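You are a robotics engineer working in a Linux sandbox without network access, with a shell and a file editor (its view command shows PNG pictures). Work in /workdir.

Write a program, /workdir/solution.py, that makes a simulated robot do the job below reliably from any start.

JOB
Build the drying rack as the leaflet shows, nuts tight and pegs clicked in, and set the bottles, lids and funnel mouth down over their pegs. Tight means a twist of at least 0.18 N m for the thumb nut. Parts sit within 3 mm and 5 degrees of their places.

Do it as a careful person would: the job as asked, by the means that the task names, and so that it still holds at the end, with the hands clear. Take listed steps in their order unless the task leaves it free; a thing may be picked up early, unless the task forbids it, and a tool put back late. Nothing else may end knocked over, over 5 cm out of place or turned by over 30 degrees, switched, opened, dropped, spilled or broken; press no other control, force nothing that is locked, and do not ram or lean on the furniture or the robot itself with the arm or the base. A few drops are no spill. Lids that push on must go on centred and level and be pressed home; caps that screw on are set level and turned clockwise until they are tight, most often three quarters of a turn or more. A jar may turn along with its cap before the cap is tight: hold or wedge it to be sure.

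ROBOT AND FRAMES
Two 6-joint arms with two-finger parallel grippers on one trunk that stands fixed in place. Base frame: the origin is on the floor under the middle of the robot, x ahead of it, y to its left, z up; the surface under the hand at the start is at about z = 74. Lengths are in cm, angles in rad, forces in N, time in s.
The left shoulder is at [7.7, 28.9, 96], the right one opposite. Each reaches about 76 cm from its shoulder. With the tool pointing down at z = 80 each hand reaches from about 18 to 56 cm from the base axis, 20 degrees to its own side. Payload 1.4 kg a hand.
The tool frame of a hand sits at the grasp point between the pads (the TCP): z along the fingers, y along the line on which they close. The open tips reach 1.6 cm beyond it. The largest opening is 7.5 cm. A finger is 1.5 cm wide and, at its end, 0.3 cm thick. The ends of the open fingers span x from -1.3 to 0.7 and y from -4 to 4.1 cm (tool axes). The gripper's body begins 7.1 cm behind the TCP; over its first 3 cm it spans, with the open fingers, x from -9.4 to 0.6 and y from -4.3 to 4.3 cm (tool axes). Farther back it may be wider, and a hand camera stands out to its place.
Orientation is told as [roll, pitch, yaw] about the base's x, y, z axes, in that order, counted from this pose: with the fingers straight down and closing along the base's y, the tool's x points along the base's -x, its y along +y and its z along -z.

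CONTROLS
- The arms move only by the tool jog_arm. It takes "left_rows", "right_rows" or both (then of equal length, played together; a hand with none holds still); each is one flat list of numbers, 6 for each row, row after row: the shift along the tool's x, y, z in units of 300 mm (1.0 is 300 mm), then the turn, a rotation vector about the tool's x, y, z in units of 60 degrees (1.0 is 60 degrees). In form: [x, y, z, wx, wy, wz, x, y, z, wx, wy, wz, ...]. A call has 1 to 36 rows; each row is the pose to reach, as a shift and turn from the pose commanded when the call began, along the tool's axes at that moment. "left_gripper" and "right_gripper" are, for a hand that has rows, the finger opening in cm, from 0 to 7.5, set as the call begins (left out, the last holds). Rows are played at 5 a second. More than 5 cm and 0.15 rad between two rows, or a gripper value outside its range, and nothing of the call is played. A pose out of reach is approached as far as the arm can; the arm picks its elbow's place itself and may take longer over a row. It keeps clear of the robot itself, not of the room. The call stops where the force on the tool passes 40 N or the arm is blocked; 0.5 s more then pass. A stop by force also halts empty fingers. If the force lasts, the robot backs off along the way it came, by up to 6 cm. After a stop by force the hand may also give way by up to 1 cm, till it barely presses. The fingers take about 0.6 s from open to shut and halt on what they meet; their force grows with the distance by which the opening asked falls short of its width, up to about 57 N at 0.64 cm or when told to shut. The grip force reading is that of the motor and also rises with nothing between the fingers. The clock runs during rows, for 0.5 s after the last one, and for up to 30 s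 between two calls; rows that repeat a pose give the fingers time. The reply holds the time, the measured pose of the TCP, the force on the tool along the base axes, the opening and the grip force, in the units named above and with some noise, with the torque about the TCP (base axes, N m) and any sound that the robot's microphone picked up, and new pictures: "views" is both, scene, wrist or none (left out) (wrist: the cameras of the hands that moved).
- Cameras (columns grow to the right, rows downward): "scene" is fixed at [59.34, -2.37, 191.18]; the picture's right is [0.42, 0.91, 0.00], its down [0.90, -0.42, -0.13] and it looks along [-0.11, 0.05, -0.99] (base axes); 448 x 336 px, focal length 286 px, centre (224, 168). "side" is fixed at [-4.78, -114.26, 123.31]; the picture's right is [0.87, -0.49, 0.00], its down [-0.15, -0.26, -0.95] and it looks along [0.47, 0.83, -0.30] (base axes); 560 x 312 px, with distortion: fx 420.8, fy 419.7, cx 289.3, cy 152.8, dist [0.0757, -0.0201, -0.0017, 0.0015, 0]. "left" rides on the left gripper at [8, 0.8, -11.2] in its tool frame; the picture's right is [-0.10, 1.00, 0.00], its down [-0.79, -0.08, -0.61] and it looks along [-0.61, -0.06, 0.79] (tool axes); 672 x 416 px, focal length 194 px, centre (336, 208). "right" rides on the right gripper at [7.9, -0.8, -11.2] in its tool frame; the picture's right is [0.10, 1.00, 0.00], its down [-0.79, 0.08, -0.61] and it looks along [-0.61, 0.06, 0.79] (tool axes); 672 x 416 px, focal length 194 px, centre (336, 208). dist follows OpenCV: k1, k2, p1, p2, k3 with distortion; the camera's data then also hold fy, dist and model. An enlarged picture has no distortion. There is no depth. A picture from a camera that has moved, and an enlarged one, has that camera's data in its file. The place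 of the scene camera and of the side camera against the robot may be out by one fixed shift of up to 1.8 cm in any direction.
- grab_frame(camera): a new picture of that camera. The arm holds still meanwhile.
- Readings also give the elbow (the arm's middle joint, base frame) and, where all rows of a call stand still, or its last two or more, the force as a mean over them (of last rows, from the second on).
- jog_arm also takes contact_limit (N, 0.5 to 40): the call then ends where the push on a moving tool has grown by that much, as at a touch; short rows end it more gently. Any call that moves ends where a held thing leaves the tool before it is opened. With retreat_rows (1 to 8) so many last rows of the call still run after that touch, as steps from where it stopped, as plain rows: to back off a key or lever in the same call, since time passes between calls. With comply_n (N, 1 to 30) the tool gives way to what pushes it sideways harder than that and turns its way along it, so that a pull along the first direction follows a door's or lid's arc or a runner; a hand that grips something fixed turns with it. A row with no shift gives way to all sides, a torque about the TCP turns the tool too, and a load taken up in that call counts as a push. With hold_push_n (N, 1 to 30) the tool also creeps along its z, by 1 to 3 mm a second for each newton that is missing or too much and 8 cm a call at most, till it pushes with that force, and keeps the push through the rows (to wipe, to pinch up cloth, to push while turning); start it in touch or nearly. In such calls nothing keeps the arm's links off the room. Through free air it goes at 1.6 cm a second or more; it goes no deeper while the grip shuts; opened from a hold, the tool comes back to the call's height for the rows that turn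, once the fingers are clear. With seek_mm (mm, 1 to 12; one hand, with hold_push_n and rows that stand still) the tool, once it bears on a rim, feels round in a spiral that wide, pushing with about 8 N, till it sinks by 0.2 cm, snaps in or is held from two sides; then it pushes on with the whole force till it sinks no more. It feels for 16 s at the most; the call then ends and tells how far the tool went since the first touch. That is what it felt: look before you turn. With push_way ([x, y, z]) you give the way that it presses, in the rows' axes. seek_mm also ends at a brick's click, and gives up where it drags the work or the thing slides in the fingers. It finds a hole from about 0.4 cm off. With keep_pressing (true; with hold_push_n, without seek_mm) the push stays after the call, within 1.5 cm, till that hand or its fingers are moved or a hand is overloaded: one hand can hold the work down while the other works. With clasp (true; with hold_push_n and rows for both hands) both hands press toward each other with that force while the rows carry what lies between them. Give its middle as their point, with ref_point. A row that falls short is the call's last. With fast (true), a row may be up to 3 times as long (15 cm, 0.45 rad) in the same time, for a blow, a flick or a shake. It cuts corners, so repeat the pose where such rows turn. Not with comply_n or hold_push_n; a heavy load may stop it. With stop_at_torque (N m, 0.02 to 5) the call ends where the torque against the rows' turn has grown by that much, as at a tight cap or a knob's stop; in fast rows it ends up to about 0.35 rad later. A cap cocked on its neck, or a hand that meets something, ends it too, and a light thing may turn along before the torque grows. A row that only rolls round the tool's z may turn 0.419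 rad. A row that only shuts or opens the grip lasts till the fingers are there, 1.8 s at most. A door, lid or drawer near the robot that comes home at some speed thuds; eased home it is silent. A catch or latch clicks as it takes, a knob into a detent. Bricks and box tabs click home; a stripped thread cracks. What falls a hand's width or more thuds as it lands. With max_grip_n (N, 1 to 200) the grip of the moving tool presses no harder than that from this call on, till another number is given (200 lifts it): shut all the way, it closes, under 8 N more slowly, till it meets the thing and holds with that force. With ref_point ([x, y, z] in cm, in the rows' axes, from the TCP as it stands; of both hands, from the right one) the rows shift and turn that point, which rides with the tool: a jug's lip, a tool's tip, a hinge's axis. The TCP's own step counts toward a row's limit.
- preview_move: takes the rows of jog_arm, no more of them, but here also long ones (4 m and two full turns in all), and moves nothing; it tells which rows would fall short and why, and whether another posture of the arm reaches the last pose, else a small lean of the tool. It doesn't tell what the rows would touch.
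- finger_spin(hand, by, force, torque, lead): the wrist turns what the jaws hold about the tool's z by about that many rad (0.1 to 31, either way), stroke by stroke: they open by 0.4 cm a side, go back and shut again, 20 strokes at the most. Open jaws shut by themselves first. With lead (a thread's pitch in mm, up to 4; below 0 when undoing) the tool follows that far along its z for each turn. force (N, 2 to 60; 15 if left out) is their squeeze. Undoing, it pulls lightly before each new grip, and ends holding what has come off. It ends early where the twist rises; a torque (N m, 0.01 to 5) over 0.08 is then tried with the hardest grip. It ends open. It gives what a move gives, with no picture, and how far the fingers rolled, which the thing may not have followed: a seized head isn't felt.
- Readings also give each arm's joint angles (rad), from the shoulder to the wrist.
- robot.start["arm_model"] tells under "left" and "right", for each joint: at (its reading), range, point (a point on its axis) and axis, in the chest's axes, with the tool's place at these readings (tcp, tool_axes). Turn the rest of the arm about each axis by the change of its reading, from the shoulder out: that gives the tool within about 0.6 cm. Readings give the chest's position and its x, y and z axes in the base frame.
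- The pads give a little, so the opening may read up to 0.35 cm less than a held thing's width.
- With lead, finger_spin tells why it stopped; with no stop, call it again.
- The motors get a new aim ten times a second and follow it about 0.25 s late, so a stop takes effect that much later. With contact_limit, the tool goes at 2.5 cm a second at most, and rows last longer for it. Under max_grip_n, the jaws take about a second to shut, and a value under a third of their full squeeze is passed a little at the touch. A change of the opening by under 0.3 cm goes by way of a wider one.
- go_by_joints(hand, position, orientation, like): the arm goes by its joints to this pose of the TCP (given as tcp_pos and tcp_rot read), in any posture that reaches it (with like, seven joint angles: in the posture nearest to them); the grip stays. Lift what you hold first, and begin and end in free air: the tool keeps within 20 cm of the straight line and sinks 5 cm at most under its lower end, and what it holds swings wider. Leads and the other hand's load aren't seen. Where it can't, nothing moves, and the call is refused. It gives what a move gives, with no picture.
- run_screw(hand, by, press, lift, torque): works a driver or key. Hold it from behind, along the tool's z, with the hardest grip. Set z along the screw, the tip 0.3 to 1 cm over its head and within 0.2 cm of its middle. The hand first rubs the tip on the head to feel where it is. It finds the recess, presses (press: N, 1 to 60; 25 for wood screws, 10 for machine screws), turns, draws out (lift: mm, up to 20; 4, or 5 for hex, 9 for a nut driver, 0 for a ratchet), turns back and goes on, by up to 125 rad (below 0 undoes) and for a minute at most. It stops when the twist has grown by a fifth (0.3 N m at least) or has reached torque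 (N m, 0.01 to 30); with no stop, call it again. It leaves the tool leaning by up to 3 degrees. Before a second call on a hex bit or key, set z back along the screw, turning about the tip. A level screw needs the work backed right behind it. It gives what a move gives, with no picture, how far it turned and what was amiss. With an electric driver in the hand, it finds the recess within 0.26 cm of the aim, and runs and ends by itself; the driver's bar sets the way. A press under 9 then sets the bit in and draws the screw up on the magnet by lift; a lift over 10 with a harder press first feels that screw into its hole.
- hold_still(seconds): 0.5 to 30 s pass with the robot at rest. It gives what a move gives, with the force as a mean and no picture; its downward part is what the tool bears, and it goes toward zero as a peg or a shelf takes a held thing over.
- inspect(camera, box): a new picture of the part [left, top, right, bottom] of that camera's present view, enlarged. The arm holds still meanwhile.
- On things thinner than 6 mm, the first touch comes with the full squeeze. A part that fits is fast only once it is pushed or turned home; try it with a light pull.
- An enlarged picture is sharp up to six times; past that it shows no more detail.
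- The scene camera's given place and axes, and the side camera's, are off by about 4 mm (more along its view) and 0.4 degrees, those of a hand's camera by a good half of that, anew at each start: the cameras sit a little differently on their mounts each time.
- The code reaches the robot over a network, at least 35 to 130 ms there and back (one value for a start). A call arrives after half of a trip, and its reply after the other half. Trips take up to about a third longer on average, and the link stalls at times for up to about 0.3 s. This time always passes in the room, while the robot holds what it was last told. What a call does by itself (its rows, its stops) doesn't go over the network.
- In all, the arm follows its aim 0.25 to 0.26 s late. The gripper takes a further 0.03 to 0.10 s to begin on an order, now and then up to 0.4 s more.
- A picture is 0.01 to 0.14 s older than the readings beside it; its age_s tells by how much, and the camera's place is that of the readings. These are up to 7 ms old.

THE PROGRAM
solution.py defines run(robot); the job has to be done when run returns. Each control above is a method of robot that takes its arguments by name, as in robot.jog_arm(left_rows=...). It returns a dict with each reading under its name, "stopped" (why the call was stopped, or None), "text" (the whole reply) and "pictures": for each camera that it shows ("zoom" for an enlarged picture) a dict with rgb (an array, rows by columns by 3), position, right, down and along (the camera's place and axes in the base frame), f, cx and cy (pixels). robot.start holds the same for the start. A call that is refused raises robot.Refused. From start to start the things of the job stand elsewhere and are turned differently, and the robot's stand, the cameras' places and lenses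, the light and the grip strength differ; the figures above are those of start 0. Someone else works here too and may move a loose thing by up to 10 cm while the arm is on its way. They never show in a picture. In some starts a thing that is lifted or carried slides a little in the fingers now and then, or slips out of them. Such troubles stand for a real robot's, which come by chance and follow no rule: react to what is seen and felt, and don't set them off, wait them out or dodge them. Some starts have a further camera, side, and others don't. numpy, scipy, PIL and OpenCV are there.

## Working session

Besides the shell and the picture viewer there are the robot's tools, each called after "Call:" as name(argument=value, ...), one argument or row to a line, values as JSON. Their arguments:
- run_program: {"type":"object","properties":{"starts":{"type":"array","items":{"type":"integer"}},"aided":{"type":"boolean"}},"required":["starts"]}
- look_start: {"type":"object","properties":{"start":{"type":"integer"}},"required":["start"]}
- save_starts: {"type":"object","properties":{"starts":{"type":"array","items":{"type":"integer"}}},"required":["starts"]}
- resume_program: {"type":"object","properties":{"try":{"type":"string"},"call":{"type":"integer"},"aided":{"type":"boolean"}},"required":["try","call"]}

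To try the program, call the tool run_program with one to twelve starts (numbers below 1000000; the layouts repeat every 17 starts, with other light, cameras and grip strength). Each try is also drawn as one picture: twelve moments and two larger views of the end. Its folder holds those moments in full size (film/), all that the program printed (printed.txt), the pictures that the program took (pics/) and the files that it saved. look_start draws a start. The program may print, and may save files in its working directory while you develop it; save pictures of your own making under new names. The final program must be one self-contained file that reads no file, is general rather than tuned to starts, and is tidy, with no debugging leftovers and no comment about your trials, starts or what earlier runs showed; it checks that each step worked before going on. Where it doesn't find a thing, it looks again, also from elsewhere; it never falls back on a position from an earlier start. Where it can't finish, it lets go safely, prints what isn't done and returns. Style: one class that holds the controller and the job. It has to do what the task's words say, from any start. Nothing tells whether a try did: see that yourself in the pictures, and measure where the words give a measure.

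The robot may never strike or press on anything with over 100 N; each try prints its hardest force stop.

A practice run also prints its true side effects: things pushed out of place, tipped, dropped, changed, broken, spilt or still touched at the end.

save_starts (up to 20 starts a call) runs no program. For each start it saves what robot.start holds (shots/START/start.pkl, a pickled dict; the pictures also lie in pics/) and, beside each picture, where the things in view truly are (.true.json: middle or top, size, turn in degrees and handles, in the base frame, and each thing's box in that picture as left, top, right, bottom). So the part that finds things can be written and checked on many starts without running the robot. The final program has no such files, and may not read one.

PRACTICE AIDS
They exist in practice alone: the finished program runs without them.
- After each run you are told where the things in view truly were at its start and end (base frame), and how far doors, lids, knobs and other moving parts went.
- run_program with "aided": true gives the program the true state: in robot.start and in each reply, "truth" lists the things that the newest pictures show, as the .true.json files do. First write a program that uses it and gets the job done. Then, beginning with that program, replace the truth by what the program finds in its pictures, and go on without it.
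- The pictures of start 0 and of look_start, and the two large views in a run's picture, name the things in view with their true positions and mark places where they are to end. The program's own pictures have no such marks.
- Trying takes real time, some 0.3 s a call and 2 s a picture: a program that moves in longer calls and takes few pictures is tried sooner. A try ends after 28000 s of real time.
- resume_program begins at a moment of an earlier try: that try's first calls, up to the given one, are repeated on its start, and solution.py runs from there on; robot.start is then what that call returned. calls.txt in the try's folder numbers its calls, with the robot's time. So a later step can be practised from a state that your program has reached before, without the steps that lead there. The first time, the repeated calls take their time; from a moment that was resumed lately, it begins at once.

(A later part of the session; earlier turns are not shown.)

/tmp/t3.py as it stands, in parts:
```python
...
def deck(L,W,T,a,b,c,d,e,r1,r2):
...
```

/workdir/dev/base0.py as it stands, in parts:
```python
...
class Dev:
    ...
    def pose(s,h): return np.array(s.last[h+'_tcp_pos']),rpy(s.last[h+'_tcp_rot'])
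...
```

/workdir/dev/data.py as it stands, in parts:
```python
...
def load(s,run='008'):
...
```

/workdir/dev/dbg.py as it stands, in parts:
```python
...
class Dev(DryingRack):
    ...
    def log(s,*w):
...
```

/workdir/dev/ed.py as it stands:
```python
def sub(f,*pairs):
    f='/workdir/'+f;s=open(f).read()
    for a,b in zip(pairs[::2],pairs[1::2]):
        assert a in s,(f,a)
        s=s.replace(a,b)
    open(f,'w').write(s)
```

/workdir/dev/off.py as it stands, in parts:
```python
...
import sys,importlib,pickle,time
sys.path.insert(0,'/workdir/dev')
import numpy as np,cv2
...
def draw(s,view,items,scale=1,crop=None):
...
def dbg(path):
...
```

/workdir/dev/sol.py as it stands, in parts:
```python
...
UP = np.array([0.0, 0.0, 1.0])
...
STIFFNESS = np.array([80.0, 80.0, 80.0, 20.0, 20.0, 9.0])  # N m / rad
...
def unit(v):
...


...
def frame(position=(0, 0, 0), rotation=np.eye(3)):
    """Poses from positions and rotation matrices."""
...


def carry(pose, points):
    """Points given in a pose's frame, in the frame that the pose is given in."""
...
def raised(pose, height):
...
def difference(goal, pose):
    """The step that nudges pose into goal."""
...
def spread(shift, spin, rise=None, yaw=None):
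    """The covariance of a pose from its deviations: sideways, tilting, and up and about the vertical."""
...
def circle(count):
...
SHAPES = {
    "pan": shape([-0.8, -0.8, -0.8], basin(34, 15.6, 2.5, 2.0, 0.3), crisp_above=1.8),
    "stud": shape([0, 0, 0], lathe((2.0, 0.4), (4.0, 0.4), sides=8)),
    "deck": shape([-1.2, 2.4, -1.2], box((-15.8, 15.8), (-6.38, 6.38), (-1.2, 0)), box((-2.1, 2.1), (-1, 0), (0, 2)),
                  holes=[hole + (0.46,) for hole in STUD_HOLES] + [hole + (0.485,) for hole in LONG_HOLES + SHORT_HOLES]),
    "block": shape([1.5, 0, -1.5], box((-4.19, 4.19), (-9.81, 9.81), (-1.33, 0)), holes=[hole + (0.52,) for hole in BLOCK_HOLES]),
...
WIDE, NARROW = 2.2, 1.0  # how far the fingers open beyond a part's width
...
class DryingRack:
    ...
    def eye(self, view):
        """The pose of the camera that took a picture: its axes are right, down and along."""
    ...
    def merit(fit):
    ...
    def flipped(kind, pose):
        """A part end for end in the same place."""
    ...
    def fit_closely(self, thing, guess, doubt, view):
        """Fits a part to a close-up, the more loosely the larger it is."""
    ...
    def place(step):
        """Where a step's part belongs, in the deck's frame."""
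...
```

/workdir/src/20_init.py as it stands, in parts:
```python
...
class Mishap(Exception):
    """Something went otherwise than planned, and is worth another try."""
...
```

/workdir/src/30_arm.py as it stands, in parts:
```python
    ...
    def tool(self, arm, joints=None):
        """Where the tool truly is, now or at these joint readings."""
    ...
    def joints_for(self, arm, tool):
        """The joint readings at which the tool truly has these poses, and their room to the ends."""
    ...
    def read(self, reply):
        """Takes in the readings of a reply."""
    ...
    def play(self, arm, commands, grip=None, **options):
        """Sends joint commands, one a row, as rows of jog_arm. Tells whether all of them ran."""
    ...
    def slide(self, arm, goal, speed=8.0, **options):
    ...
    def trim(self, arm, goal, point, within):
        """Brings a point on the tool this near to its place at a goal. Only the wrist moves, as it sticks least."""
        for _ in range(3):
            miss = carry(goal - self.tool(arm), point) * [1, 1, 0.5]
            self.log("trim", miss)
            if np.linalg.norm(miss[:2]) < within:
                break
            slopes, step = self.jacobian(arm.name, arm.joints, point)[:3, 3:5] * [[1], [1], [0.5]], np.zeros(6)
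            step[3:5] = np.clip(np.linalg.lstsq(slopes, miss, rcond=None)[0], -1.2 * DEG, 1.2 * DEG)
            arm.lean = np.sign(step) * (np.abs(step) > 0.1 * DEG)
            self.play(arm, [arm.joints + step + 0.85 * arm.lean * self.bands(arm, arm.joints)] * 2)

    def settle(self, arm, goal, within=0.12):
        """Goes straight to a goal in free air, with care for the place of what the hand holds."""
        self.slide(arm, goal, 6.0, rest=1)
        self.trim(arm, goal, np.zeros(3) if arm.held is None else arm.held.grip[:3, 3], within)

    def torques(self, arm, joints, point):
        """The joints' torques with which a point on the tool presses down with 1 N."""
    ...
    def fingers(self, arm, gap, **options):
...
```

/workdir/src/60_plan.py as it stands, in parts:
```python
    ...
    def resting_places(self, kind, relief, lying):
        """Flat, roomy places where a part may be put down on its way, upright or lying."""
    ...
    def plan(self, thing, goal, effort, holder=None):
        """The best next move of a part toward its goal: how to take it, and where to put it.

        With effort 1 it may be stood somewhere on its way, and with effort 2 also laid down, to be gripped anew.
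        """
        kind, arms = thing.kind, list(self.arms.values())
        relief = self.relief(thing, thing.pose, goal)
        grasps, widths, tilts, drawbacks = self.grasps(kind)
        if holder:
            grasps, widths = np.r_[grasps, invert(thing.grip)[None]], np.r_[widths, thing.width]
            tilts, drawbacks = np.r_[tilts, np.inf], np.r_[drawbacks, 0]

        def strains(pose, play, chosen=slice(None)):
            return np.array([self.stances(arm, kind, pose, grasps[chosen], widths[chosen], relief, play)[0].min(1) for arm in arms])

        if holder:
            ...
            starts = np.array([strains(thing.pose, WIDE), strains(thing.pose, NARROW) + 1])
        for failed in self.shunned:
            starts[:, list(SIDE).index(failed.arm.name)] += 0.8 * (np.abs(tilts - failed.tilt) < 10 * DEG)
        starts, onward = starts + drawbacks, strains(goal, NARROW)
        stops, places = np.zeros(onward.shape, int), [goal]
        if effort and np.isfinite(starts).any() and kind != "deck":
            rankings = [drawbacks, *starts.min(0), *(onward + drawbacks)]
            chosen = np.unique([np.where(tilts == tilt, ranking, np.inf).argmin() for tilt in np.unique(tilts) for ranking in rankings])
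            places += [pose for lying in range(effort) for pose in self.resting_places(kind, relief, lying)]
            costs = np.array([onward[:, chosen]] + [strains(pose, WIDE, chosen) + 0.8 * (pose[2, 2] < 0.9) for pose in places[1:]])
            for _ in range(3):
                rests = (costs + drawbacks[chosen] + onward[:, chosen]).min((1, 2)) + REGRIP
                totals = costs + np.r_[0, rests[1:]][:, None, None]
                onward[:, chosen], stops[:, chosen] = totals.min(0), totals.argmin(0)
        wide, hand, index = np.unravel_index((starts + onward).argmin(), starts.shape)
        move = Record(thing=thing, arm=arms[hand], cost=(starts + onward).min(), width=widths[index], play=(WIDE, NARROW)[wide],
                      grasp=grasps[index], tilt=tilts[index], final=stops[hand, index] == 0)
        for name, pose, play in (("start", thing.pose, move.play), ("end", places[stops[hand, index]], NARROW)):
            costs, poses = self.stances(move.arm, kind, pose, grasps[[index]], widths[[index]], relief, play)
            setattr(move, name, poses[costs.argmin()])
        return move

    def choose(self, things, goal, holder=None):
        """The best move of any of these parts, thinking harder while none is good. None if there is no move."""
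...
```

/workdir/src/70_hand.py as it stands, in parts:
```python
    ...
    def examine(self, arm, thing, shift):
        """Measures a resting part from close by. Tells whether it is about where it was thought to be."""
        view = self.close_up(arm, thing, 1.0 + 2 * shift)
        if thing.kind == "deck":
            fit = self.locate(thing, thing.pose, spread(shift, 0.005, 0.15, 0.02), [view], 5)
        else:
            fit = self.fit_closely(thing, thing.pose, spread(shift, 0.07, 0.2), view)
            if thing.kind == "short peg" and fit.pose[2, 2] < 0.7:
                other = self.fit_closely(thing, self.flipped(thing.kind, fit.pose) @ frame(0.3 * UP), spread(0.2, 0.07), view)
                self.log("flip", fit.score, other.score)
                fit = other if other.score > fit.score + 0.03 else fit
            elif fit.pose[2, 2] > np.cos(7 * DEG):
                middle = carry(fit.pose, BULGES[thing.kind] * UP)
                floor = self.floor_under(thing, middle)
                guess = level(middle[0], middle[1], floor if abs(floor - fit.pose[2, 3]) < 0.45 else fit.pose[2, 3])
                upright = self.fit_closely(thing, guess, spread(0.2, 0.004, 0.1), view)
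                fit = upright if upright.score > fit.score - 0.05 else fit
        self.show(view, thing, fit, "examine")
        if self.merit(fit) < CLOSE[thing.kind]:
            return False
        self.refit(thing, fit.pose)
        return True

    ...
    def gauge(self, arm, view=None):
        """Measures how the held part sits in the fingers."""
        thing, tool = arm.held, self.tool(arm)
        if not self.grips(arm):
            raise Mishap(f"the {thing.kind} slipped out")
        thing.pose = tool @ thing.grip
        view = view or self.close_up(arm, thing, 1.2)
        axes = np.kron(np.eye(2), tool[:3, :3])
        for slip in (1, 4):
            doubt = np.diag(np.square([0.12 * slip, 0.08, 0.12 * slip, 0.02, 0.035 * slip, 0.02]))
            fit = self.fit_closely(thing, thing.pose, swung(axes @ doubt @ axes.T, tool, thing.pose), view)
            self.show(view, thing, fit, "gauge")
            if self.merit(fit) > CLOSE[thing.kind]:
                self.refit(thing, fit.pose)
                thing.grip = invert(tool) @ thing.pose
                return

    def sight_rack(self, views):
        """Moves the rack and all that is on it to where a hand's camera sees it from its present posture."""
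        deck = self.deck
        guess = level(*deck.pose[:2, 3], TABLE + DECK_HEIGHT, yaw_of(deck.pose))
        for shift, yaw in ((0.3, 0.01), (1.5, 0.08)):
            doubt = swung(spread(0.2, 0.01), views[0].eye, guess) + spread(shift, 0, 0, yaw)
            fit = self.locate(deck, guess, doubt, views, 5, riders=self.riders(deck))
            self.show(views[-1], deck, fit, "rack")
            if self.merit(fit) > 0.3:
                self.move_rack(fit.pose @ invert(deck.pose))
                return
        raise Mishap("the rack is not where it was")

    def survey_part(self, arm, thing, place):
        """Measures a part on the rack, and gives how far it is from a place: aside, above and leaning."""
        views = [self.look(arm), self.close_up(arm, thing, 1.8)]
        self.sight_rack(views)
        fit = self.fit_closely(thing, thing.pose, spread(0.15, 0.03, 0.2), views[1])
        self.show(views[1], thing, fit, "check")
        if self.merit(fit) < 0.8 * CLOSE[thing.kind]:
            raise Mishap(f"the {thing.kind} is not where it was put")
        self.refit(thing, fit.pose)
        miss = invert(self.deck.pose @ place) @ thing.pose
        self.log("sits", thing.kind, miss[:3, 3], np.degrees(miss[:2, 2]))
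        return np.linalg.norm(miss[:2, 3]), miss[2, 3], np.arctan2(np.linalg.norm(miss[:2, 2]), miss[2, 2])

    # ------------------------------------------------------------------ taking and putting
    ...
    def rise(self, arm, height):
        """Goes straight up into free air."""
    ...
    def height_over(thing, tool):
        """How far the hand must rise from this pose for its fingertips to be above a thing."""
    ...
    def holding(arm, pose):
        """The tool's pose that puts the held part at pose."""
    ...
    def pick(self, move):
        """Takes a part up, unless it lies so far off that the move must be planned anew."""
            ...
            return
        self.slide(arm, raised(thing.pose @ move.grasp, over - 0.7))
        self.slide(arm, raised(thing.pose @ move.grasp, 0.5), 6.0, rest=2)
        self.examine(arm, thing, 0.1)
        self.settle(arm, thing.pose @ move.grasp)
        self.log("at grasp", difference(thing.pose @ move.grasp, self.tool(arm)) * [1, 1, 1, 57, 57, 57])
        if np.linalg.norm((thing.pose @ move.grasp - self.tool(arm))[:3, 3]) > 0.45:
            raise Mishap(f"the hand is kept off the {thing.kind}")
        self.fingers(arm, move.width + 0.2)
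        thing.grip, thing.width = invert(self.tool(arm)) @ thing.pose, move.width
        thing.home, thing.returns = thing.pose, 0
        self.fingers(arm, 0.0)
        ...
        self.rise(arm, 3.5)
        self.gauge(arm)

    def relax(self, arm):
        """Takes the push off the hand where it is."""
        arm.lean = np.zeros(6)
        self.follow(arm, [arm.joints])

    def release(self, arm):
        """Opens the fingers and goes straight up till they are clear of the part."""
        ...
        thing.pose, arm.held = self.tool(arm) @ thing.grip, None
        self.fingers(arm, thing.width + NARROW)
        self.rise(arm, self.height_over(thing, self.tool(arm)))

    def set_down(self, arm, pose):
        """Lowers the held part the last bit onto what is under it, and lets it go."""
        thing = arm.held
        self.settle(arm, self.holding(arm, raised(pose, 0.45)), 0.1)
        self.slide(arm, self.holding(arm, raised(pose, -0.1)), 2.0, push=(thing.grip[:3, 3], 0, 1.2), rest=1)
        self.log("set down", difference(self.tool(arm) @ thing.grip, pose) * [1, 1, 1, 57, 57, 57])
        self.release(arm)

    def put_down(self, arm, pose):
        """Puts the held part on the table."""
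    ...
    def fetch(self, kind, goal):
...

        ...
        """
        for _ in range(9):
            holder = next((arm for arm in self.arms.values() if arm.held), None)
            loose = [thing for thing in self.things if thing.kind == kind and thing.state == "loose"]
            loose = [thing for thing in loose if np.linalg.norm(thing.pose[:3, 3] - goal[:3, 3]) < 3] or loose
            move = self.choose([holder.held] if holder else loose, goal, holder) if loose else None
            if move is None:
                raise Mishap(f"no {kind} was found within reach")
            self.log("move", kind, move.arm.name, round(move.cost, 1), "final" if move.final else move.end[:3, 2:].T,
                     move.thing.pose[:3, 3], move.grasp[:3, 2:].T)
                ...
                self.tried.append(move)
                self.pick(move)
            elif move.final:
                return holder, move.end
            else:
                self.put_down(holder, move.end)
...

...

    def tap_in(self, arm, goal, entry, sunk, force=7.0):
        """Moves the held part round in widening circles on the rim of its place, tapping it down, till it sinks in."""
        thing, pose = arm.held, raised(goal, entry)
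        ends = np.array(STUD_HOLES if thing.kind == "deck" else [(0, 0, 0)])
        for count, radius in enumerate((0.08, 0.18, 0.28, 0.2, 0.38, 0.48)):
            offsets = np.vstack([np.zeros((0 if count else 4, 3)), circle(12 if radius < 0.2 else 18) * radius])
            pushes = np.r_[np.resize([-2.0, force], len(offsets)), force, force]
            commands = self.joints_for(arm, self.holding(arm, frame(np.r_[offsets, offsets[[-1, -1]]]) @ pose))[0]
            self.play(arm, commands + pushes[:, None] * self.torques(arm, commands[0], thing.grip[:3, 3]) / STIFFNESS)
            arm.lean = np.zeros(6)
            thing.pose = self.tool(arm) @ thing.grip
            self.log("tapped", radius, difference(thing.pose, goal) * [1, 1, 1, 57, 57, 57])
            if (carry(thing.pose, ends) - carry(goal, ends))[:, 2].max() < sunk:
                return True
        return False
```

Call:
run_program(
  starts=[22,23,25],
)

```text
start 22: the program ran to its end; ended at 428 s after 259 calls; force stops 0; side effects: none; picture: runs/040_start22/film.png
truly, at the start (base frame, cm): drip pan middle [38.6, 2.0, 76.0], turned -90.0 degrees; peg deck middle [36.1, 30.2, 76.2], turned 0.0 degrees; wide-mouth bottle middle [25.3, -23.1, 76.7], turned 90.0 degrees; deep lid middle [20.9, 43.0, 75.9], turned 48.0 degrees; wide-mouth bottle middle [25.3, -30.7, 76.7], turned 90.0 degrees; deep lid middle [57.3, 28.6, 75.3], turned 11.0 degrees; wide-mouth bottle middle [25.3, -38.3, 76.7], turned 90.0 degrees; deep lid middle [40.0, 41.1, 75.9], turned -54.0 degrees; small funnel middle [52.8, 51.5, 77.3], turned -166.0 degrees; thumb nut middle [34.2, -47.1, 74.8], turned -4.0 degrees; thumb nut middle [51.7, -21.4, 75.4], turned -140.0 degrees; long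 peg middle [41.7, -48.2, 77.4], turned 9.0 degrees; long peg middle [46.5, -33.4, 78.0], turned -41.0 degrees; long peg middle [19.7, -47.5, 77.4], turned -19.0 degrees; long peg middle [48.6, -26.0, 78.0], turned 133.0 degrees; short peg middle [33.2, -36.7, 76.2], turned 76.0 degrees
truly, at the end (base frame, cm): drip pan middle [38.6, 2.0, 76.0], turned -90.0 degrees; peg deck middle [36.1, 30.2, 76.2], turned 0.0 degrees; wide-mouth bottle middle [25.3, -23.1, 76.7], turned 90.0 degrees; deep lid middle [20.9, 43.0, 75.9], turned 48.0 degrees; wide-mouth bottle middle [25.3, -30.7, 76.7], turned 90.0 degrees; deep lid middle [57.3, 28.6, 75.3], turned 11.0 degrees; wide-mouth bottle middle [25.3, -38.3, 76.7], turned 90.0 degrees; deep lid middle [40.0, 41.1, 75.9], turned -54.0 degrees; small funnel middle [52.8, 51.5, 77.3], turned -166.0 degrees; thumb nut middle [34.2, -47.1, 74.8], turned -4.0 degrees; thumb nut middle [51.7, -21.4, 75.4], turned -140.0 degrees; long peg middle [41.7, -48.2, 77.4], turned 9.0 degrees; long peg middle [46.5, -33.4, 78.0], turned -41.0 degrees; long peg middle [19.7, -47.5, 77.4], turned -19.0 degrees; long peg middle [48.6, -26.0, 78.0], turned 133.0 degrees; short peg middle [33.2, -36.7, 76.2], turned 76.0 degrees

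start 23: the program ran to its end; ended at 417 s after 256 calls; force stops 0; side effects: none; picture: runs/040_start23/film.png
truly, at the start (base frame, cm): drip pan middle [53.6, 7.0, 76.0], turned -90.0 degrees; peg deck middle [51.1, 35.2, 76.2], turned 0.0 degrees; wide-mouth bottle middle [40.3, -18.1, 76.7], turned 90.0 degrees; deep lid middle [30.5, 42.4, 75.3], turned -171.0 degrees; wide-mouth bottle middle [40.3, -25.7, 76.7], turned 90.0 degrees; deep lid middle [50.3, 48.0, 75.9], turned 124.0 degrees; wide-mouth bottle middle [40.3, -33.3, 76.7], turned 90.0 degrees; deep lid middle [40.0, 16.6, 75.3], turned -110.0 degrees; small funnel middle [75.5, 36.3, 77.3], turned -9.0 degrees; thumb nut middle [69.5, -20.1, 75.0], turned -156.0 degrees; thumb nut middle [74.2, -36.9, 74.8], turned -92.0 degrees; long peg middle [37.3, 3.2, 77.4], turned -12.0 degrees; long peg middle [49.1, -40.8, 77.4], turned -72.0 degrees; long peg middle [62.7, -34.8, 78.0], turned 121.0 degrees; long peg middle [32.5, -36.4, 77.4], turned 83.0 degrees; short peg middle [35.2, 22.1, 75.6], turned 42.0 degrees
truly, at the end (base frame, cm): drip pan middle [53.6, 7.0, 76.0], turned -90.0 degrees; peg deck middle [51.1, 35.2, 76.2], turned 0.0 degrees; wide-mouth bottle middle [40.3, -18.1, 76.7], turned 90.0 degrees; deep lid middle [30.5, 42.4, 75.3], turned -171.0 degrees; wide-mouth bottle middle [40.3, -25.7, 76.7], turned 90.0 degrees; deep lid middle [50.3, 48.0, 75.9], turned 124.0 degrees; wide-mouth bottle middle [40.3, -33.3, 76.7], turned 90.0 degrees; deep lid middle [40.0, 16.6, 75.3], turned -110.0 degrees; small funnel middle [75.5, 36.3, 77.3], turned -9.0 degrees; thumb nut middle [69.5, -20.1, 75.0], turned -156.0 degrees; thumb nut middle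 [74.2, -36.9, 74.8], turned -92.0 degrees; long peg middle [37.3, 3.2, 77.4], turned -12.0 degrees; long peg middle [49.1, -40.8, 77.4], turned -72.0 degrees; long peg middle [62.7, -34.8, 78.0], turned 121.0 degrees; long peg middle [32.5, -36.4, 77.4], turned 83.0 degrees; short peg middle [35.2, 22.1, 75.6], turned 42.0 degrees

start 25: the program ran to its end; ended at 403 s after 238 calls; force stops 0; side effects: none; picture: runs/040_start25/film.png
truly, at the start (base frame, cm): drip pan middle [53.6, 2.0, 76.0], turned -90.0 degrees; peg deck middle [51.1, 30.2, 76.2], turned 0.0 degrees; wide-mouth bottle middle [40.3, -23.1, 76.7], turned 90.0 degrees; deep lid middle [32.3, 18.4, 75.3], turned 129.0 degrees; wide-mouth bottle middle [40.3, -30.7, 76.7], turned 90.0 degrees; deep lid middle [30.9, 34.2, 75.3], turned 110.0 degrees; wide-mouth bottle middle [40.3, -38.3, 76.7], turned 90.0 degrees; deep lid middle [45.3, 53.2, 75.3], turned -26.0 degrees; small funnel middle [62.1, 42.0, 77.9], turned -90.0 degrees; thumb nut middle [56.6, -46.9, 74.8], turned -60.0 degrees; thumb nut middle [67.3, -11.8, 74.8], turned -14.0 degrees; long peg middle [35.2, -6.3, 77.4], turned 82.0 degrees; long peg middle [67.5, -35.8, 78.0], turned -153.0 degrees; long peg middle [31.3, -27.5, 77.4], turned 82.0 degrees; long peg middle [40.2, -44.7, 77.4], turned -90.0 degrees; short peg middle [29.5, -31.6, 74.9], turned -88.0 degrees
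truly, at the end (base frame, cm): drip pan middle [53.6, 2.0, 76.0], turned -90.0 degrees; peg deck middle [51.1, 30.2, 76.2], turned 0.0 degrees; wide-mouth bottle middle [40.3, -23.1, 76.7], turned 90.0 degrees; deep lid middle [32.3, 18.4, 75.3], turned 129.0 degrees; wide-mouth bottle middle [40.3, -30.7, 76.7], turned 90.0 degrees; deep lid middle [30.9, 34.2, 75.3], turned 110.0 degrees; wide-mouth bottle middle [40.3, -38.3, 76.7], turned 90.0 degrees; deep lid middle [45.3, 53.2, 75.3], turned -26.0 degrees; small funnel middle [62.1, 42.0, 77.9], turned -90.0 degrees; thumb nut middle [56.6, -46.9, 74.8], turned -60.0 degrees; thumb nut middle [67.3, -11.8, 74.8], turned -14.0 degrees; long peg middle [35.2, -6.3, 77.4], turned 82.0 degrees; long peg middle [67.5, -35.8, 78.0], turned -153.0 degrees; long peg middle [31.3, -27.5, 77.4], turned 82.0 degrees; long peg middle [40.2, -44.7, 77.4], turned -90.0 degrees; short peg middle [29.5, -31.6, 74.9], turned -88.0 degrees
```

```bash
cd /workdir && dev/py x2.py 040 2>&1 | head -20; dev/py x2.py 039 2>&1 | head -8
```

```text
A 30 median [0.07 0.03 0.03 0.03 0.03] p90 [0.14 0.07 0.06 0.05 0.06] max [0.22 0.12 0.11 0.1  0.09]
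   joint rms [0.21 0.18 0.24 0.27 0.12 0.14] [0.22 0.18 0.23 0.28 0.21 0.14] [0.23 0.18 0.23 0.26 0.21 0.14] creep [0.01 0.03 0.04 0.04 0.03 0.03]
B 30 median [0.08 0.04 0.04 0.04 0.04] p90 [0.13 0.09 0.06 0.06 0.06] max [0.23 0.13 0.09 0.09 0.09]
   joint rms [0.23 0.17 0.27 0.22 0.15 0.17] [0.24 0.18 0.34 0.37 0.21 0.17] [0.25 0.17 0.33 0.35 0.2  0.17] creep [0.01 0.02 0.04 0.04 0.02 0.02]
C 30 median [0.09 0.08 0.06 0.05 0.05] p90 [0.15 0.21 0.11 0.09 0.08] max [0.18 0.38 0.17 0.12 0.12]
   joint rms [0.27 0.16 0.3  0.22 0.14 0.16] [0.26 0.16 0.32 0.36 0.29 0.16] [0.24 0.18 0.37 0.45 0.22 0.17] creep [0.01 0.01 0.03 0.03 0.02 0.01]
D 30 median [0.08 0.05 0.04 0.04 0.04] p90 [0.18 0.13 0.12 0.1  0.1 ] max [0.25 0.24 0.19 0.12 0.11]
   joint rms [0.28 0.15 0.29 0.24 0.15 0.15] [0.3  0.16 0.32 0.43 0.34 0.14] [0.3  0.15 0.31 0.39 0.31 0.14] creep [0.01 0.01 0.03 0.02 0.   0.01]
_start22 left lag/band [1.09 1.04 0.97 0.93 0.97 1.05] [0.4  0.22 0.4  0.34 0.33 0.44] band [0.21 0.7  0.52 0.44 0.34 0.26]
_start22 right lag/band [1.01 0.93 0.86 0.82 0.83 0.93] [0.43 0.23 0.37 0.41 0.38 0.47] band [0.27 0.66 0.46 0.36 0.38 0.39]
_start23 left lag/band [1.   0.98 0.92 1.08 0.96 0.8 ] [0.35 0.26 0.37 0.45 0.3  0.26] band [0.24 0.7  0.55 0.45 0.35 0.34]
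_start23 right lag/band [1.06 1.   1.04 1.07 0.98 0.88] [0.46 0.31 0.38 0.47 0.34 0.41] band [0.23 0.59 0.5  0.42 0.34 0.34]
_start25 left lag/band [1.14 1.04 1.02 1.16 0.99 0.98] [0.34 0.23 0.31 0.4  0.43 0.39] band [0.26 0.62 0.5  0.38 0.38 0.35]
_start25 right lag/band [1.05 0.97 0.82 0.9  1.02 0.75] [0.35 0.25 0.37 0.35 0.34 0.43] band [0.22 0.61 0.48 0.43 0.31 0.31]
A 24 median [0.11 0.15 0.15 0.18 0.18] p90 [0.24 0.26 0.24 0.26 0.26] max [0.31 0.34 0.3  0.47 0.47]
   joint rms [0.17 0.11 0.29 0.21 0.13 0.14] [0.14 0.14 0.29 0.31 0.11 0.17] [0.1  0.16 0.28 0.28 0.14 0.15] creep [0.01 0.03 0.05 0.05 0.01 0.02]
B 24 median [0.1  0.13 0.18 0.17 0.16] p90 [0.2  0.27 0.43 0.37 0.37] max [0.25 0.34 0.6  0.88 0.87]
   joint rms [0.22 0.15 0.26 0.24 0.13 0.13] [0.17 0.23 0.35 0.22 0.14 0.17] [0.14 0.25 0.53 0.3  0.1  0.19] creep [0.03 0.02 0.03 0.03 0.02 0.03]
C 24 median [0.12 0.2  0.19 0.24 0.23] p90 [0.2  0.31 0.28 0.33 0.35] max [0.4  0.44 0.55 0.45 0.43]
   joint rms [0.19 0.15 0.2  0.19 0.14 0.14] [0.12 0.24 0.25 0.26 0.11 0.19] [0.15 0.33 0.44 0.31 0.13 0.2 ] creep [0.03 0.03 0.06 0.06 0.03 0.04]
D 24 median [0.1  0.18 0.17 0.16 0.15] p90 [0.22 0.4  0.29 0.31 0.32] max [0.33 0.43 0.47 0.48 0.47]
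   joint rms [0.19 0.18 0.31 0.29 0.13 0.12] [0.1  0.19 0.27 0.26 0.12 0.17] [0.12 0.2  0.36 0.25 0.14 0.12] creep [0.01 0.03 0.05 0.04 0.01 0.02]
```

```bash
cd /workdir && grep -h "flip" runs/03[4-8]*/out.txt | head -40; python3 - <<'EOF'
import json,glob
for s in range(17):
    T={}
    for f in glob.glob(f'/workdir/shots/{s}/pics/*.true.json'):
        d=json.load(open(f)); d=d if isinstance(d,list) else d.get('things',d)
        for t in d:
            c=t.get('centre') or t.get('middle') or t.get('top')
            T[(t['name'],tuple(c))]=t
    print(s,[(n[:6],c) for (n,c),t in T.items() if ('short' in n and t['size'][2]<2.5) or ('long' in n and t['size'][2]<4) or ('funnel' in n and c[2]<77.2)or ('lid' in n and t['size'][2]>2.9) or ('nut' in n and t['size'][2]>1.8)], 'nshort',sum('short' in n for n,c in T))
EOF
```

```text
[1452s #776] flip 0.459 0.392
[1455s #779] flip 0.471 0.348
[1485s #798] flip 0.651 0.717
[1498s #801] flip 0.277 0.377
[1593s #873] flip 0.62 0.67
[1605s #876] flip 0.212 0.418
[1620s #879] flip 0.424 0.371
[1623s #882] flip 0.392 0.356
[1653s #900] flip 0.637 0.689
[1665s #903] flip 0.01 0.013
[1753s #975] flip 0.529 0.37
[1763s #977] flip 0.49 0.366
[1766s #980] flip 0.389 0.296
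[1808s #1002] flip 0.662 0.729
[1824s #1006] flip 0.598 0.709
[1838s #1010] flip 0.634 0.701
[1855s #1014] flip 0.606 0.711
[1869s #1018] flip 0.666 0.699
[1886s #1022] flip 0.615 0.713
[1974s #1095] flip 0.669 0.738
[1992s #1099] flip 0.38 0.52
[2008s #1103] flip 0.689 0.753
[2025s #1107] flip 0.37 0.525
[2041s #1111] flip 0.654 0.704
[2059s #1115] flip 0.385 0.547
[2075s #1119] flip 0.65 0.713
[2093s #1123] flip 0.369 0.558
[2109s #1127] flip 0.658 0.754
[2204s #1206] flip 0.384 0.563
[2220s #1210] flip 0.659 0.733
[2236s #1214] flip 0.601 0.711
[2251s #1218] flip 0.574 0.651
[2267s #1222] flip 0.591 0.704
[2281s #1226] flip 0.64 0.691
[2297s #1230] flip 0.614 0.721
[2312s #1234] flip 0.646 0.702
[2330s #1238] flip 0.337 0.542
[2414s #1313] flip 0.589 0.651
[2430s #1317] flip 0.61 0.704
[2444s #1321] flip 0.635 0.706
0 [] nshort 1
1 [] nshort 1
2 [] nshort 1
3 [] nshort 1
4 [] nshort 1
5 [] nshort 1
6 [] nshort 1
7 [] nshort 1
8 [] nshort 1
9 [] nshort 1
10 [] nshort 1
11 [] nshort 1
12 [] nshort 1
13 [] nshort 1
14 [] nshort 1
15 [] nshort 1
16 [] nshort 1
```

```bash
cd /workdir && cat > dev/x5.py <<'EOF'
from off import *
import glob
ims=[]
for f in sorted(glob.glob('/workdir/runs/038*/dbg/*.pkl')):
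    d=pickle.load(open(f,'rb'))
    if d['kind']!='short peg' or d['pose'][2,2]>.7 or d['tag'] not in('examine',): continue
    s,t,v,d=dbg(f[14:-4]);p=d['pose']
    a=s.fit_closely(t,p,spread(.2,.07),v);b=s.fit_closely(t,s.flipped(t.kind,p)@frame(.3*UP),spread(.2,.07),v)
    sight=unit(p[:3,3]-v.eye[:3,3])
    print(f[18:-4],p[:3,3],p[:3,2],round(p[:3,2]@sight,2),round(a.score,2),a.points,round(b.score,2),b.points)
    if len(ims)<16: ims+=[draw(s,v,[(t,a.pose)],crop=200),draw(s,v,[(t,b.pose)],crop=200)]
cv2.imwrite('/tmp/m.png',np.vstack([np.hstack(ims[i:i+8]) for i in range(0,16,8)])[...,::-1])
EOF
dev/py x5.py | head -24; python3 - <<'EOF'
import json,glob
for s in range(17):
    T={}
    for f in glob.glob(f'/workdir/shots/{s}/pics/*.true.json'):
        d=json.load(open(f)); d=d if isinstance(d,list) else d.get('things',d)
        for t in d:
            c=t.get('centre') or t.get('middle') or t.get('top')
            T[(t['name'],tuple(c))]=t
    print(s,' '.join(f"{k[:2]}:"+','.join(str(round(c[2]-74,1)) for (n,c) in T if k in n) for k in('short','long','nut','lid','funnel')))
EOF
```

```text
start25/dbg/087 [ 31.37 -31.67  74.96] [-1.   -0.03 -0.01] -0.51 0.47 92 0.39 68
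start25/dbg/088 [ 31.33 -31.65  75.05] [-1.   -0.03 -0.  ] -0.59 0.47 90 0.35 71
start25/dbg/091 [32.35  0.71 74.98] [0.71 0.71 0.01] 0.95 0.71 50 0.66 74
start25/dbg/092 [34.34  2.65 74.59] [-0.71 -0.7   0.02] -0.12 0.37 85 0.2 77
start25/dbg/093 [32.34  0.69 74.98] [0.71 0.7  0.01] 0.94 0.67 50 0.62 74
start25/dbg/094 [34.33  2.66 74.68] [-0.71 -0.7  -0.06] -0.02 0.46 75 0.24 74
start25/dbg/095 [34.47  2.86 74.85] [-0.71 -0.71 -0.02] -0.57 0.44 90 0.37 69
start25/dbg/096 [34.4   2.84 74.85] [-0.7  -0.71  0.01] -0.6 0.41 87 0.36 66
start25/dbg/099 [32.44  0.76 74.97] [0.71 0.7  0.01] 0.95 0.69 50 0.64 74
start25/dbg/100 [32.41  0.85 74.96] [0.71 0.71 0.01] -0.07 0.01 74 0.01 73
start25/dbg/101 [32.73 -4.89 74.83] [ 0.98 -0.16 -0.07] 0.47 0.53 70 0.37 91
start25/dbg/102 [32.63 -4.88 74.76] [ 0.99 -0.16 -0.04] 0.37 0.48 66 0.37 94
start25/dbg/103 [32.7  -4.86 74.89] [ 0.98 -0.16 -0.08] 0.52 0.39 68 0.3 87
start25/dbg/107 [36.34 -9.01 75.02] [0.71 0.71 0.01] 0.95 0.75 50 0.67 74
start25/dbg/108 [38.21 -7.13 74.87] [-0.7  -0.71  0.01] 0.86 0.72 51 0.61 75
start25/dbg/109 [36.37 -9.06 75.02] [0.71 0.71 0.01] 0.95 0.7 50 0.65 74
start25/dbg/110 [38.21 -7.15 74.88] [-0.7  -0.71  0.02] 0.85 0.71 52 0.61 74
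start25/dbg/111 [36.31 -8.99 75.01] [0.7  0.71 0.01] 0.95 0.7 50 0.65 74
start25/dbg/112 [38.23 -7.15 74.87] [-0.7  -0.71  0.03] 0.85 0.7 53 0.61 74
start25/dbg/113 [36.32 -9.01 74.99] [0.71 0.71 0.01] 0.95 0.74 50 0.67 74
start25/dbg/114 [38.23 -7.13 74.77] [-0.71 -0.7  -0.06] 0.46 0.53 69 0.35 92
start25/dbg/115 [36.32 -9.02 75.03] [0.7  0.71 0.  ] 0.97 0.74 50 0.69 74
start25/dbg/116 [38.24 -7.17 74.73] [-0.71 -0.7  -0.04] 0.43 0.53 72 0.36 93
start25/dbg/117 [36.34 -9.01 75.02] [0.7  0.72 0.  ] 0.97 0.7 50 0.65 74
0 sh:1.6 lo:3.4,3.4,3.4,3.4 nu:0.8,0.8 li:1.9,1.3,1.9 fu:3.3
1 sh:1.6 lo:3.4,0.9,3.4,3.4 nu:1.0,0.8 li:1.3,1.3,1.3 fu:3.3
2 sh:1.6 lo:3.4,3.4,3.4,1.4 nu:1.4,0.8 li:1.3,1.9,1.3 fu:3.9
3 sh:1.6 lo:3.4,3.4,3.4,3.4 nu:1.4,0.8 li:1.9,1.3,1.3 fu:3.9
4 sh:1.6 lo:4.0,3.4,3.4,1.4 nu:0.8,1.0 li:1.3,1.3,1.3 fu:3.9
5 sh:2.2 lo:3.4,4.0,3.4,4.0 nu:0.8,1.4 li:1.9,1.3,1.9 fu:3.3
6 sh:1.6 lo:3.4,3.4,4.0,3.4 nu:1.0,0.8 li:1.3,1.9,1.3 fu:3.3
7 sh:1.6 lo:4.0,3.4,3.4,4.0 nu:1.4,0.8 li:1.9,1.3,1.9 fu:3.3
8 sh:0.9 lo:3.4,4.0,3.4,3.4 nu:0.8,0.8 li:1.3,1.3,1.3 fu:3.9
9 sh:1.6 lo:3.4,3.4,4.0,3.4 nu:0.8,0.8 li:1.3,1.9,1.9 fu:3.9
10 sh:1.6 lo:1.4,3.4,3.4,3.4 nu:1.4,0.8 li:1.9,1.3,1.3 fu:3.3
11 sh:1.6 lo:3.4,3.4,3.4,3.4 nu:1.4,1.4 li:1.3,1.3,1.9 fu:3.3
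12 sh:1.6 lo:3.4,3.4,2.4,4.3 nu:0.8,0.8 li:1.3,1.3,1.3 fu:3.3
13 sh:2.2 lo:4.0,3.4,3.4,3.4 nu:1.4,0.8 li:1.9,1.3,1.3 fu:3.9
14 sh:1.6 lo:3.4,3.4,3.4,3.4 nu:0.8,0.8 li:1.3,1.3,1.9 fu:3.3
15 sh:1.6 lo:3.4,4.0,3.4,3.4 nu:0.8,0.8 li:1.3,1.3,1.3 fu:3.3
16 sh:1.6 lo:3.4,3.4,3.4,3.4 nu:1.0,0.8 li:1.3,1.3,1.9 fu:3.3
```

```bash
cd /workdir && for s in 18 22 23 25; do echo == $s; awk '/STEP 1[0-6]/{on=1} on&&/set down|sits|MISHAP/' runs/038_start$s/out.txt | grep -B1 "sits" | grep -v "^--" | cut -d']' -f2- | paste - - | cut -c1-150; done
```

```text
== 18
 set down [-0.07 -0.12 -0.02 -0.28 0.06 0.07]	 sits funnel [ 0.23 -0.03 -0.04] [-0.73 0.42]
 set down [-0.12 -0.04 -0.26 -0.13 0.34 -0.03]	 sits bottle [ 0.19 0.05 -0.25] [-0.08 -0.4 ]
 set down [ 0.12 0.02 0.02 0.36 -0.33 -0.17]	 sits bottle [ 0.36 -0.1 -0.03] [-1.25 -0.44]
 set down [ 0.06 -0.24 -0.22 -0.63 -0.28 0.01]	 sits bottle [ 0.22 0. -0.35] [-0.68 -0.24]
 set down [ 0.05 -0.12 -0.02 -0.18 -0.27 -0.08]	 sits lid [ 0.08 -0.03 0.08] [ 0.02 -0.14]
 set down [ 0.07 -0.06 -0.06 -0.33 -0.09 0.03]	 sits lid [ 0.06 -0.04 0.07] [ 0.42 -0.14]
 set down [ 0.03 0.03 -0.07 -0.06 -0.16 0.09]	 sits lid [0.03 0.01 0.09] [ 0.27 -0.05]
== 22
 set down [-0.04 0.07 -0.04 0.1 0.05 0.08]	 sits funnel [-0.06 -0.02 -0.02] [0.32 0.13]
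 set down [-0.01 0.06 -0.21 -0.14 -0.19 -0.02]	 sits bottle [ 0.05 -0. -0.34] [0.53 0.22]
 set down [ 0.11 0.04 0.01 0.19 -0.31 -0.11]	 sits bottle [ 0.01 -0. -0.01] [ 0.8 -0.19]
 set down [ 0.08 0.04 -0.04 0.22 -0.63 -0.02]	 sits bottle [ 0.14 -0.08 -0.06] [1.34 0.16]
 set down [-0.01 0.01 0.04 -0.11 -0.19 -0.03]	 sits lid [-0.01 -0.23 0.08] [0.39 0.05]
 set down [-0.13 0.12 -0.02 0.04 0.1 -0.02]	 sits lid [ 0. -0.16 0.12] [-0.6 0.47]
 set down [-0.03 -0.13 0.01 0.13 0.08 -0.1 ]	 sits lid [ 0.02 -0.16 -0.04] [ 0.25 -0.03]
== 23
 set down [ 0.14 -0.05 -0.03 -0.23 -0.22 -0.08]	 sits funnel [ 0.13 0.09 -0.04] [0.57 0.1 ]
 set down [-0.04 0.03 -0.24 0.04 0.24 -0.06]	 sits bottle [-0.03 -0.03 -0.24] [-0.01 -0.24]
 set down [-0.02 -0.07 -0.14 -0.14 -0.03 -0.18]	 sits bottle [-0.21 -0.08 0.01] [ 1.76 -0.22]
 set down [-0.15 -0.04 -0.33 0.34 0.25 -0.16]	 sits bottle [-0.08 -0.05 -0.21] [ 0.06 -0.13]
 set down [ 0.02 0.12 -0. -0.33 -0.14 0.19]	 sits lid [-0.01 0.11 0.06] [ 0.06 -0.2 ]
 set down [ 0.16 0.07 -0.02 -0.15 -0.31 -0.14]	 sits lid [0.18 0.08 0.08] [ 0.58 -0.27]
 set down [-0.06 0.01 -0.09 0.07 0.17 -0.1 ]	 sits lid [-0.03 -0.02 0.01] [ 0.52 -0.19]
== 25
 set down [ 0.06 -0.06 -0.07 -0.26 -0.16 0.19]	 sits funnel [ 0.09 -0.06 0.02] [-0.07 0.24]
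 set down [-0.08 0. -0.26 -0.06 0.26 -0.08]	 sits bottle [ 0.05 0.18 -0.39] [ 0.28 -0.76]
 set down [ 0.05 0.03 0.08 0.38 -0.61 0.01]	 sits bottle [-0.08 0.03 0.03] [-0.14 0.18]
 set down [ 0.13 -0.18 -0.27 0.27 0.1 0.21]	 sits bottle [ 0.19 0.17 -0.41] [-0.09 -0.23]
 set down [-0.06 0.02 -0.01 0.24 0.02 -0.13]	 sits lid [-0.03 -0.34 0. ] [ 0.09 -0.06]
 set down [ 0.18 -0.21 -0.03 0.07 -0.05 -0.31]	 sits lid [ 0.06 -0.58 0.04] [-0.35 -0.45]
 set down [ 0.2 -0.34 -0.02 0.11 -0.02 -0.4 ]	 sits lid [ 0.04 -0.41 0.01] [-0.75 -0.21]
 set down [ 0.13 -0.08 0.05 -0.13 -0.37 0.03]	 sits lid [ 0.24 -0.15 0.12] [-0.15 -0.33]
 set down [ 0.28 -0.19 -0.02 0.44 -0.07 -0.19]	 sits lid [ 0.18 -0.38 0.02] [-0.32 -0.16]
 set down [ 0.15 -0.05 -0.01 0.11 -0.48 -0.17]	 sits lid [ 0.31 -0.09 -0.02] [-0.63 0.06]
 set down [ 0.03 0.03 0.08 -0.01 -0.07 -0.12]	 sits lid [-0.01 0.02 0.18] [ 0.75 -0.28]
 set down [ 0.16 -0. 0.03 -0.18 -0.42 0.12]	 sits lid [ 0.22 -0.02 0.07] [-0.41 0.03]
 set down [-0.04 -0.01 0.01 -0.01 -0.07 0.05]	 sits lid [-0.02 0.03 -0.01] [-0.36 0.2 ]
```

```bash
cd /workdir && cat > /tmp/e2.py <<'EOF'
import sys; sys.path.insert(0,'/workdir/dev')
from ed import sub
sub('src/30_arm.py','step + 0.85 * arm.lean','step + 0.8 * arm.lean','def settle(self, arm, goal, within=0.12):','def settle(self, arm, goal, within=0.08):')
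sub('src/70_hand.py',
'''            if thing.kind == "short peg" and fit.pose[2, 2] < 0.7:
                other = self.fit_closely(thing, self.flipped(thing.kind, fit.pose) @ frame(0.3 * UP), spread(0.2, 0.07), view)
                self.log("flip", fit.score, other.score)
                fit = other if other.score > fit.score + 0.03 else fit
''','''            if thing.kind == "short peg" and abs(fit.pose[:3, 2] @ unit((fit.pose - view.eye)[:3, 3])) < 0.65 > fit.pose[2, 2]:
                fit, other = (self.fit_closely(thing, pose, spread(0.2, 0.07), view) for pose in (fit.pose, self.flipped(thing.kind, fit.pose)))
                self.log("flip", self.merit(fit), self.merit(other))
                fit = other if self.merit(other) > self.merit(fit) + 0.04 else fit
''',
'for shift, yaw in ((0.3, 0.01), (1.5, 0.08)):','for shift, yaw in ((0.3, 0.01), (0.7, 0.02), (1.5, 0.08)):',
'''        return np.linalg.norm(miss[:2, 3]), miss[2, 3], np.arctan2(np.linalg.norm(miss[:2, 2]), miss[2, 2])
''','''        middle = carry(miss, SHAPES[thing.kind].middle)
        self.log("middle", middle, (self.deck.pose @ place)[:2, :2] @ middle[:2])
        return np.linalg.norm(middle[:2]), miss[2, 3], np.arctan2(np.linalg.norm(miss[:2, 2]), miss[2, 2])
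''',
'''        self.fingers(arm, move.width + 0.2)
        thing.grip''','''        thing.grip''',
'''        self.fingers(arm, thing.width + NARROW)
        self.rise(arm, self.height_over(thing, self.tool(arm)))
''','''        for gap in (arm.gap + 0.08, thing.width + NARROW):
            self.fingers(arm, gap)
        self.rise(arm, self.height_over(thing, self.tool(arm)))
''',
'''    def set_down(self, arm, pose):
        """Lowers the held part the last bit onto what is under it, and lets it go."""
        thing = arm.held
        self.settle(arm, self.holding(arm, raised(pose, 0.45)), 0.1)
        self.slide(arm, self.holding(arm, raised(pose, -0.1)), 2.0, push=(thing.grip[:3, 3], 0, 1.2), rest=1)
        self.log("set down", difference(self.tool(arm) @ thing.grip, pose) * [1, 1, 1, 57, 57, 57])
        self.release(arm)

''','',
'''        self.gauge(arm)
        self.set_down(arm, pose)
        thing.pose = pose
''','''        self.gauge(arm)
        self.slide(arm, self.holding(arm, raised(pose, 0.45)), 6.0, rest=1)
        self.slide(arm, self.holding(arm, raised(pose, -0.1)), 2.0, push=(thing.grip[:3, 3], 0, 1.2), rest=1)
        self.log("set down", difference(self.tool(arm) @ thing.grip, pose) * [1, 1, 1, 57, 57, 57])
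        self.release(arm)
        thing.pose = pose
''',
'''        for _ in range(9):
            holder =''','''        for _ in range(14):
            holder =''',
'''            move = self.choose([holder.held] if holder else loose, goal, holder) if loose else None
            if move is None:
                raise Mishap(f"no {kind} was found within reach")
''','''            if not loose:
                raise Mishap(f"no {kind} was found")
            move = self.choose([holder.held] if holder else loose, goal, holder)
            if move.cost > STRAINED and holder is None:
                move = self.make_room(loose, goal, move.cost) or move
            if move.cost == np.inf:
                raise Mishap(f"no {kind} is within reach")
''',
'''                self.pick(move)
            elif move.final:''','''                self.pick(move)
                if move.arm.held and move.thing not in loose:
                    self.put_down(move.arm, move.end)
            elif move.final:''',
'self.log("move", kind, move.arm.name','self.log("move", move.thing.kind, move.arm.name')
s=open('/workdir/src/70_hand.py').read()
a=s.index('    def tap_in(')
s=s[:a]+'''    def tap_in(self, arm, goal, entry, sunk, force=7.0):
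        """Moves the held part round in widening circles on the rim of its place, tapping it down, till it sinks in."""
        thing, aim = arm.held, raised(goal, entry)
        for count, radius in enumerate((0.08, 0.18, 0.28, 0.2, 0.38, 0.48)):
            offsets = np.vstack([np.zeros((0 if count else 4, 3)), circle(12 if radius < 0.2 else 18) * radius, np.zeros((4, 3))])
            pushes = np.r_[np.resize([force, -2.0], len(offsets) - 2), force, force]
            commands = self.joints_for(arm, self.holding(arm, frame(offsets) @ aim))[0]
            self.play(arm, commands + pushes[:, None] * self.torques(arm, commands[0], thing.grip[:3, 3]) / STIFFNESS)
            arm.lean = np.zeros(6)
            thing.pose = self.tool(arm) @ thing.grip
            miss = (thing.pose - goal)[:3, 3]
            self.log("tapped", radius, difference(thing.pose, goal) * [1, 1, 1, 57, 57, 57])
            if miss[2] < sunk:
                return True
            aim = frame(np.clip(miss, -0.3, 0.3) * [-0.5, -0.5, 0]) @ aim
        return False

'''
open('/workdir/src/70_hand.py','w').write(s)
sub('src/70_hand.py','if move.arm.held and move.thing not in loose:','if move.arm.held and move.thing.kind != kind:')

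sub('src/60_plan.py',
'''        With effort 1 it may be stood somewhere on its way, and with effort 2 also laid down, to be gripped anew.
''','''        With effort 1 it may be stood somewhere on its way, and with effort 2 also laid down, to be gripped anew.
        With no goal it is to go to any other place.
''',
'''        relief = self.relief(thing, thing.pose, goal)
''','''        aside, goal = goal is None, thing.pose if goal is None else goal
        relief = self.relief(thing, thing.pose, goal)
''',
'''            places += [pose for lying in range(effort) for pose in self.resting_places(kind, relief, lying)]
''','''            places += [pose for lying in range(effort) for pose in self.resting_places(kind, self.relief() if aside else relief, lying)]
''',
'''                totals = costs + np.r_[0, rests[1:]][:, None, None]
                onward[:, chosen], stops[:, chosen] = totals.min(0), totals.argmin(0)
''','''                totals = costs + np.r_[np.inf if aside else 0, rests[1:] * (not aside)][:, None, None]
                onward[:, chosen], stops[:, chosen] = totals.min(0), totals.argmin(0)
''')
EOF
python3 /tmp/e2.py; sed -n '/def plan/,$p' src/60_plan.py
```

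```text
    def plan(self, thing, goal, effort, holder=None):
        """The best next move of a part toward its goal: how to take it, and where to put it.

        With effort 1 it may be stood somewhere on its way, and with effort 2 also laid down, to be gripped anew.
        With no goal it is to go to any other place.
        """
        kind, arms = thing.kind, list(self.arms.values())
        aside, goal = goal is None, thing.pose if goal is None else goal
        relief = self.relief(thing, thing.pose, goal)
        grasps, widths, tilts, drawbacks = self.grasps(kind)
        if holder:
            grasps, widths = np.r_[grasps, invert(thing.grip)[None]], np.r_[widths, thing.width]
            tilts, drawbacks = np.r_[tilts, np.inf], np.r_[drawbacks, 0]

        def strains(pose, play, chosen=slice(None)):
            return np.array([self.stances(arm, kind, pose, grasps[chosen], widths[chosen], relief, play)[0].min(1) for arm in arms])

        if holder:
            starts = np.where(np.outer([arm is holder for arm in arms], tilts == np.inf), 0, np.inf)[None]
        else:
            starts = np.array([strains(thing.pose, WIDE), strains(thing.pose, NARROW) + 1])
        for failed in self.shunned:
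            starts[:, list(SIDE).index(failed.arm.name)] += 0.8 * (np.abs(tilts - failed.tilt) < 10 * DEG)
        starts, onward = starts + drawbacks, strains(goal, NARROW)
        stops, places = np.zeros(onward.shape, int), [goal]
        if effort and np.isfinite(starts).any() and kind != "deck":
            rankings = [drawbacks, *starts.min(0), *(onward + drawbacks)]
            chosen = np.unique([np.where(tilts == tilt, ranking, np.inf).argmin() for tilt in np.unique(tilts) for ranking in rankings])
            places += [pose for lying in range(effort) for pose in self.resting_places(kind, self.relief() if aside else relief, lying)]
            costs = np.array([onward[:, chosen]] + [strains(pose, WIDE, chosen) + 0.8 * (pose[2, 2] < 0.9) for pose in places[1:]])
            for _ in range(3):
                rests = (costs + drawbacks[chosen] + onward[:, chosen]).min((1, 2)) + REGRIP
                totals = costs + np.r_[np.inf if aside else 0, rests[1:] * (not aside)][:, None, None]
                onward[:, chosen], stops[:, chosen] = totals.min(0), totals.argmin(0)
        wide, hand, index = np.unravel_index((starts + onward).argmin(), starts.shape)
        move = Record(thing=thing, arm=arms[hand], cost=(starts + onward).min(), width=widths[index], play=(WIDE, NARROW)[wide],
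                      grasp=grasps[index], tilt=tilts[index], final=stops[hand, index] == 0)
        for name, pose, play in (("start", thing.pose, move.play), ("end", places[stops[hand, index]], NARROW)):
            costs, poses = self.stances(move.arm, kind, pose, grasps[[index]], widths[[index]], relief, play)
            setattr(move, name, poses[costs.argmin()])
        return move

    def choose(self, things, goal, holder=None):
        """The best move of any of these parts, thinking harder while none is good. None if there is no move."""
        for effort, good in enumerate((4.5, 9.0, np.inf)):
            move = min((self.plan(thing, goal, effort, holder) for thing in things), key=lambda move: move.cost)
            if move.cost < good:
                return move
        return None
```

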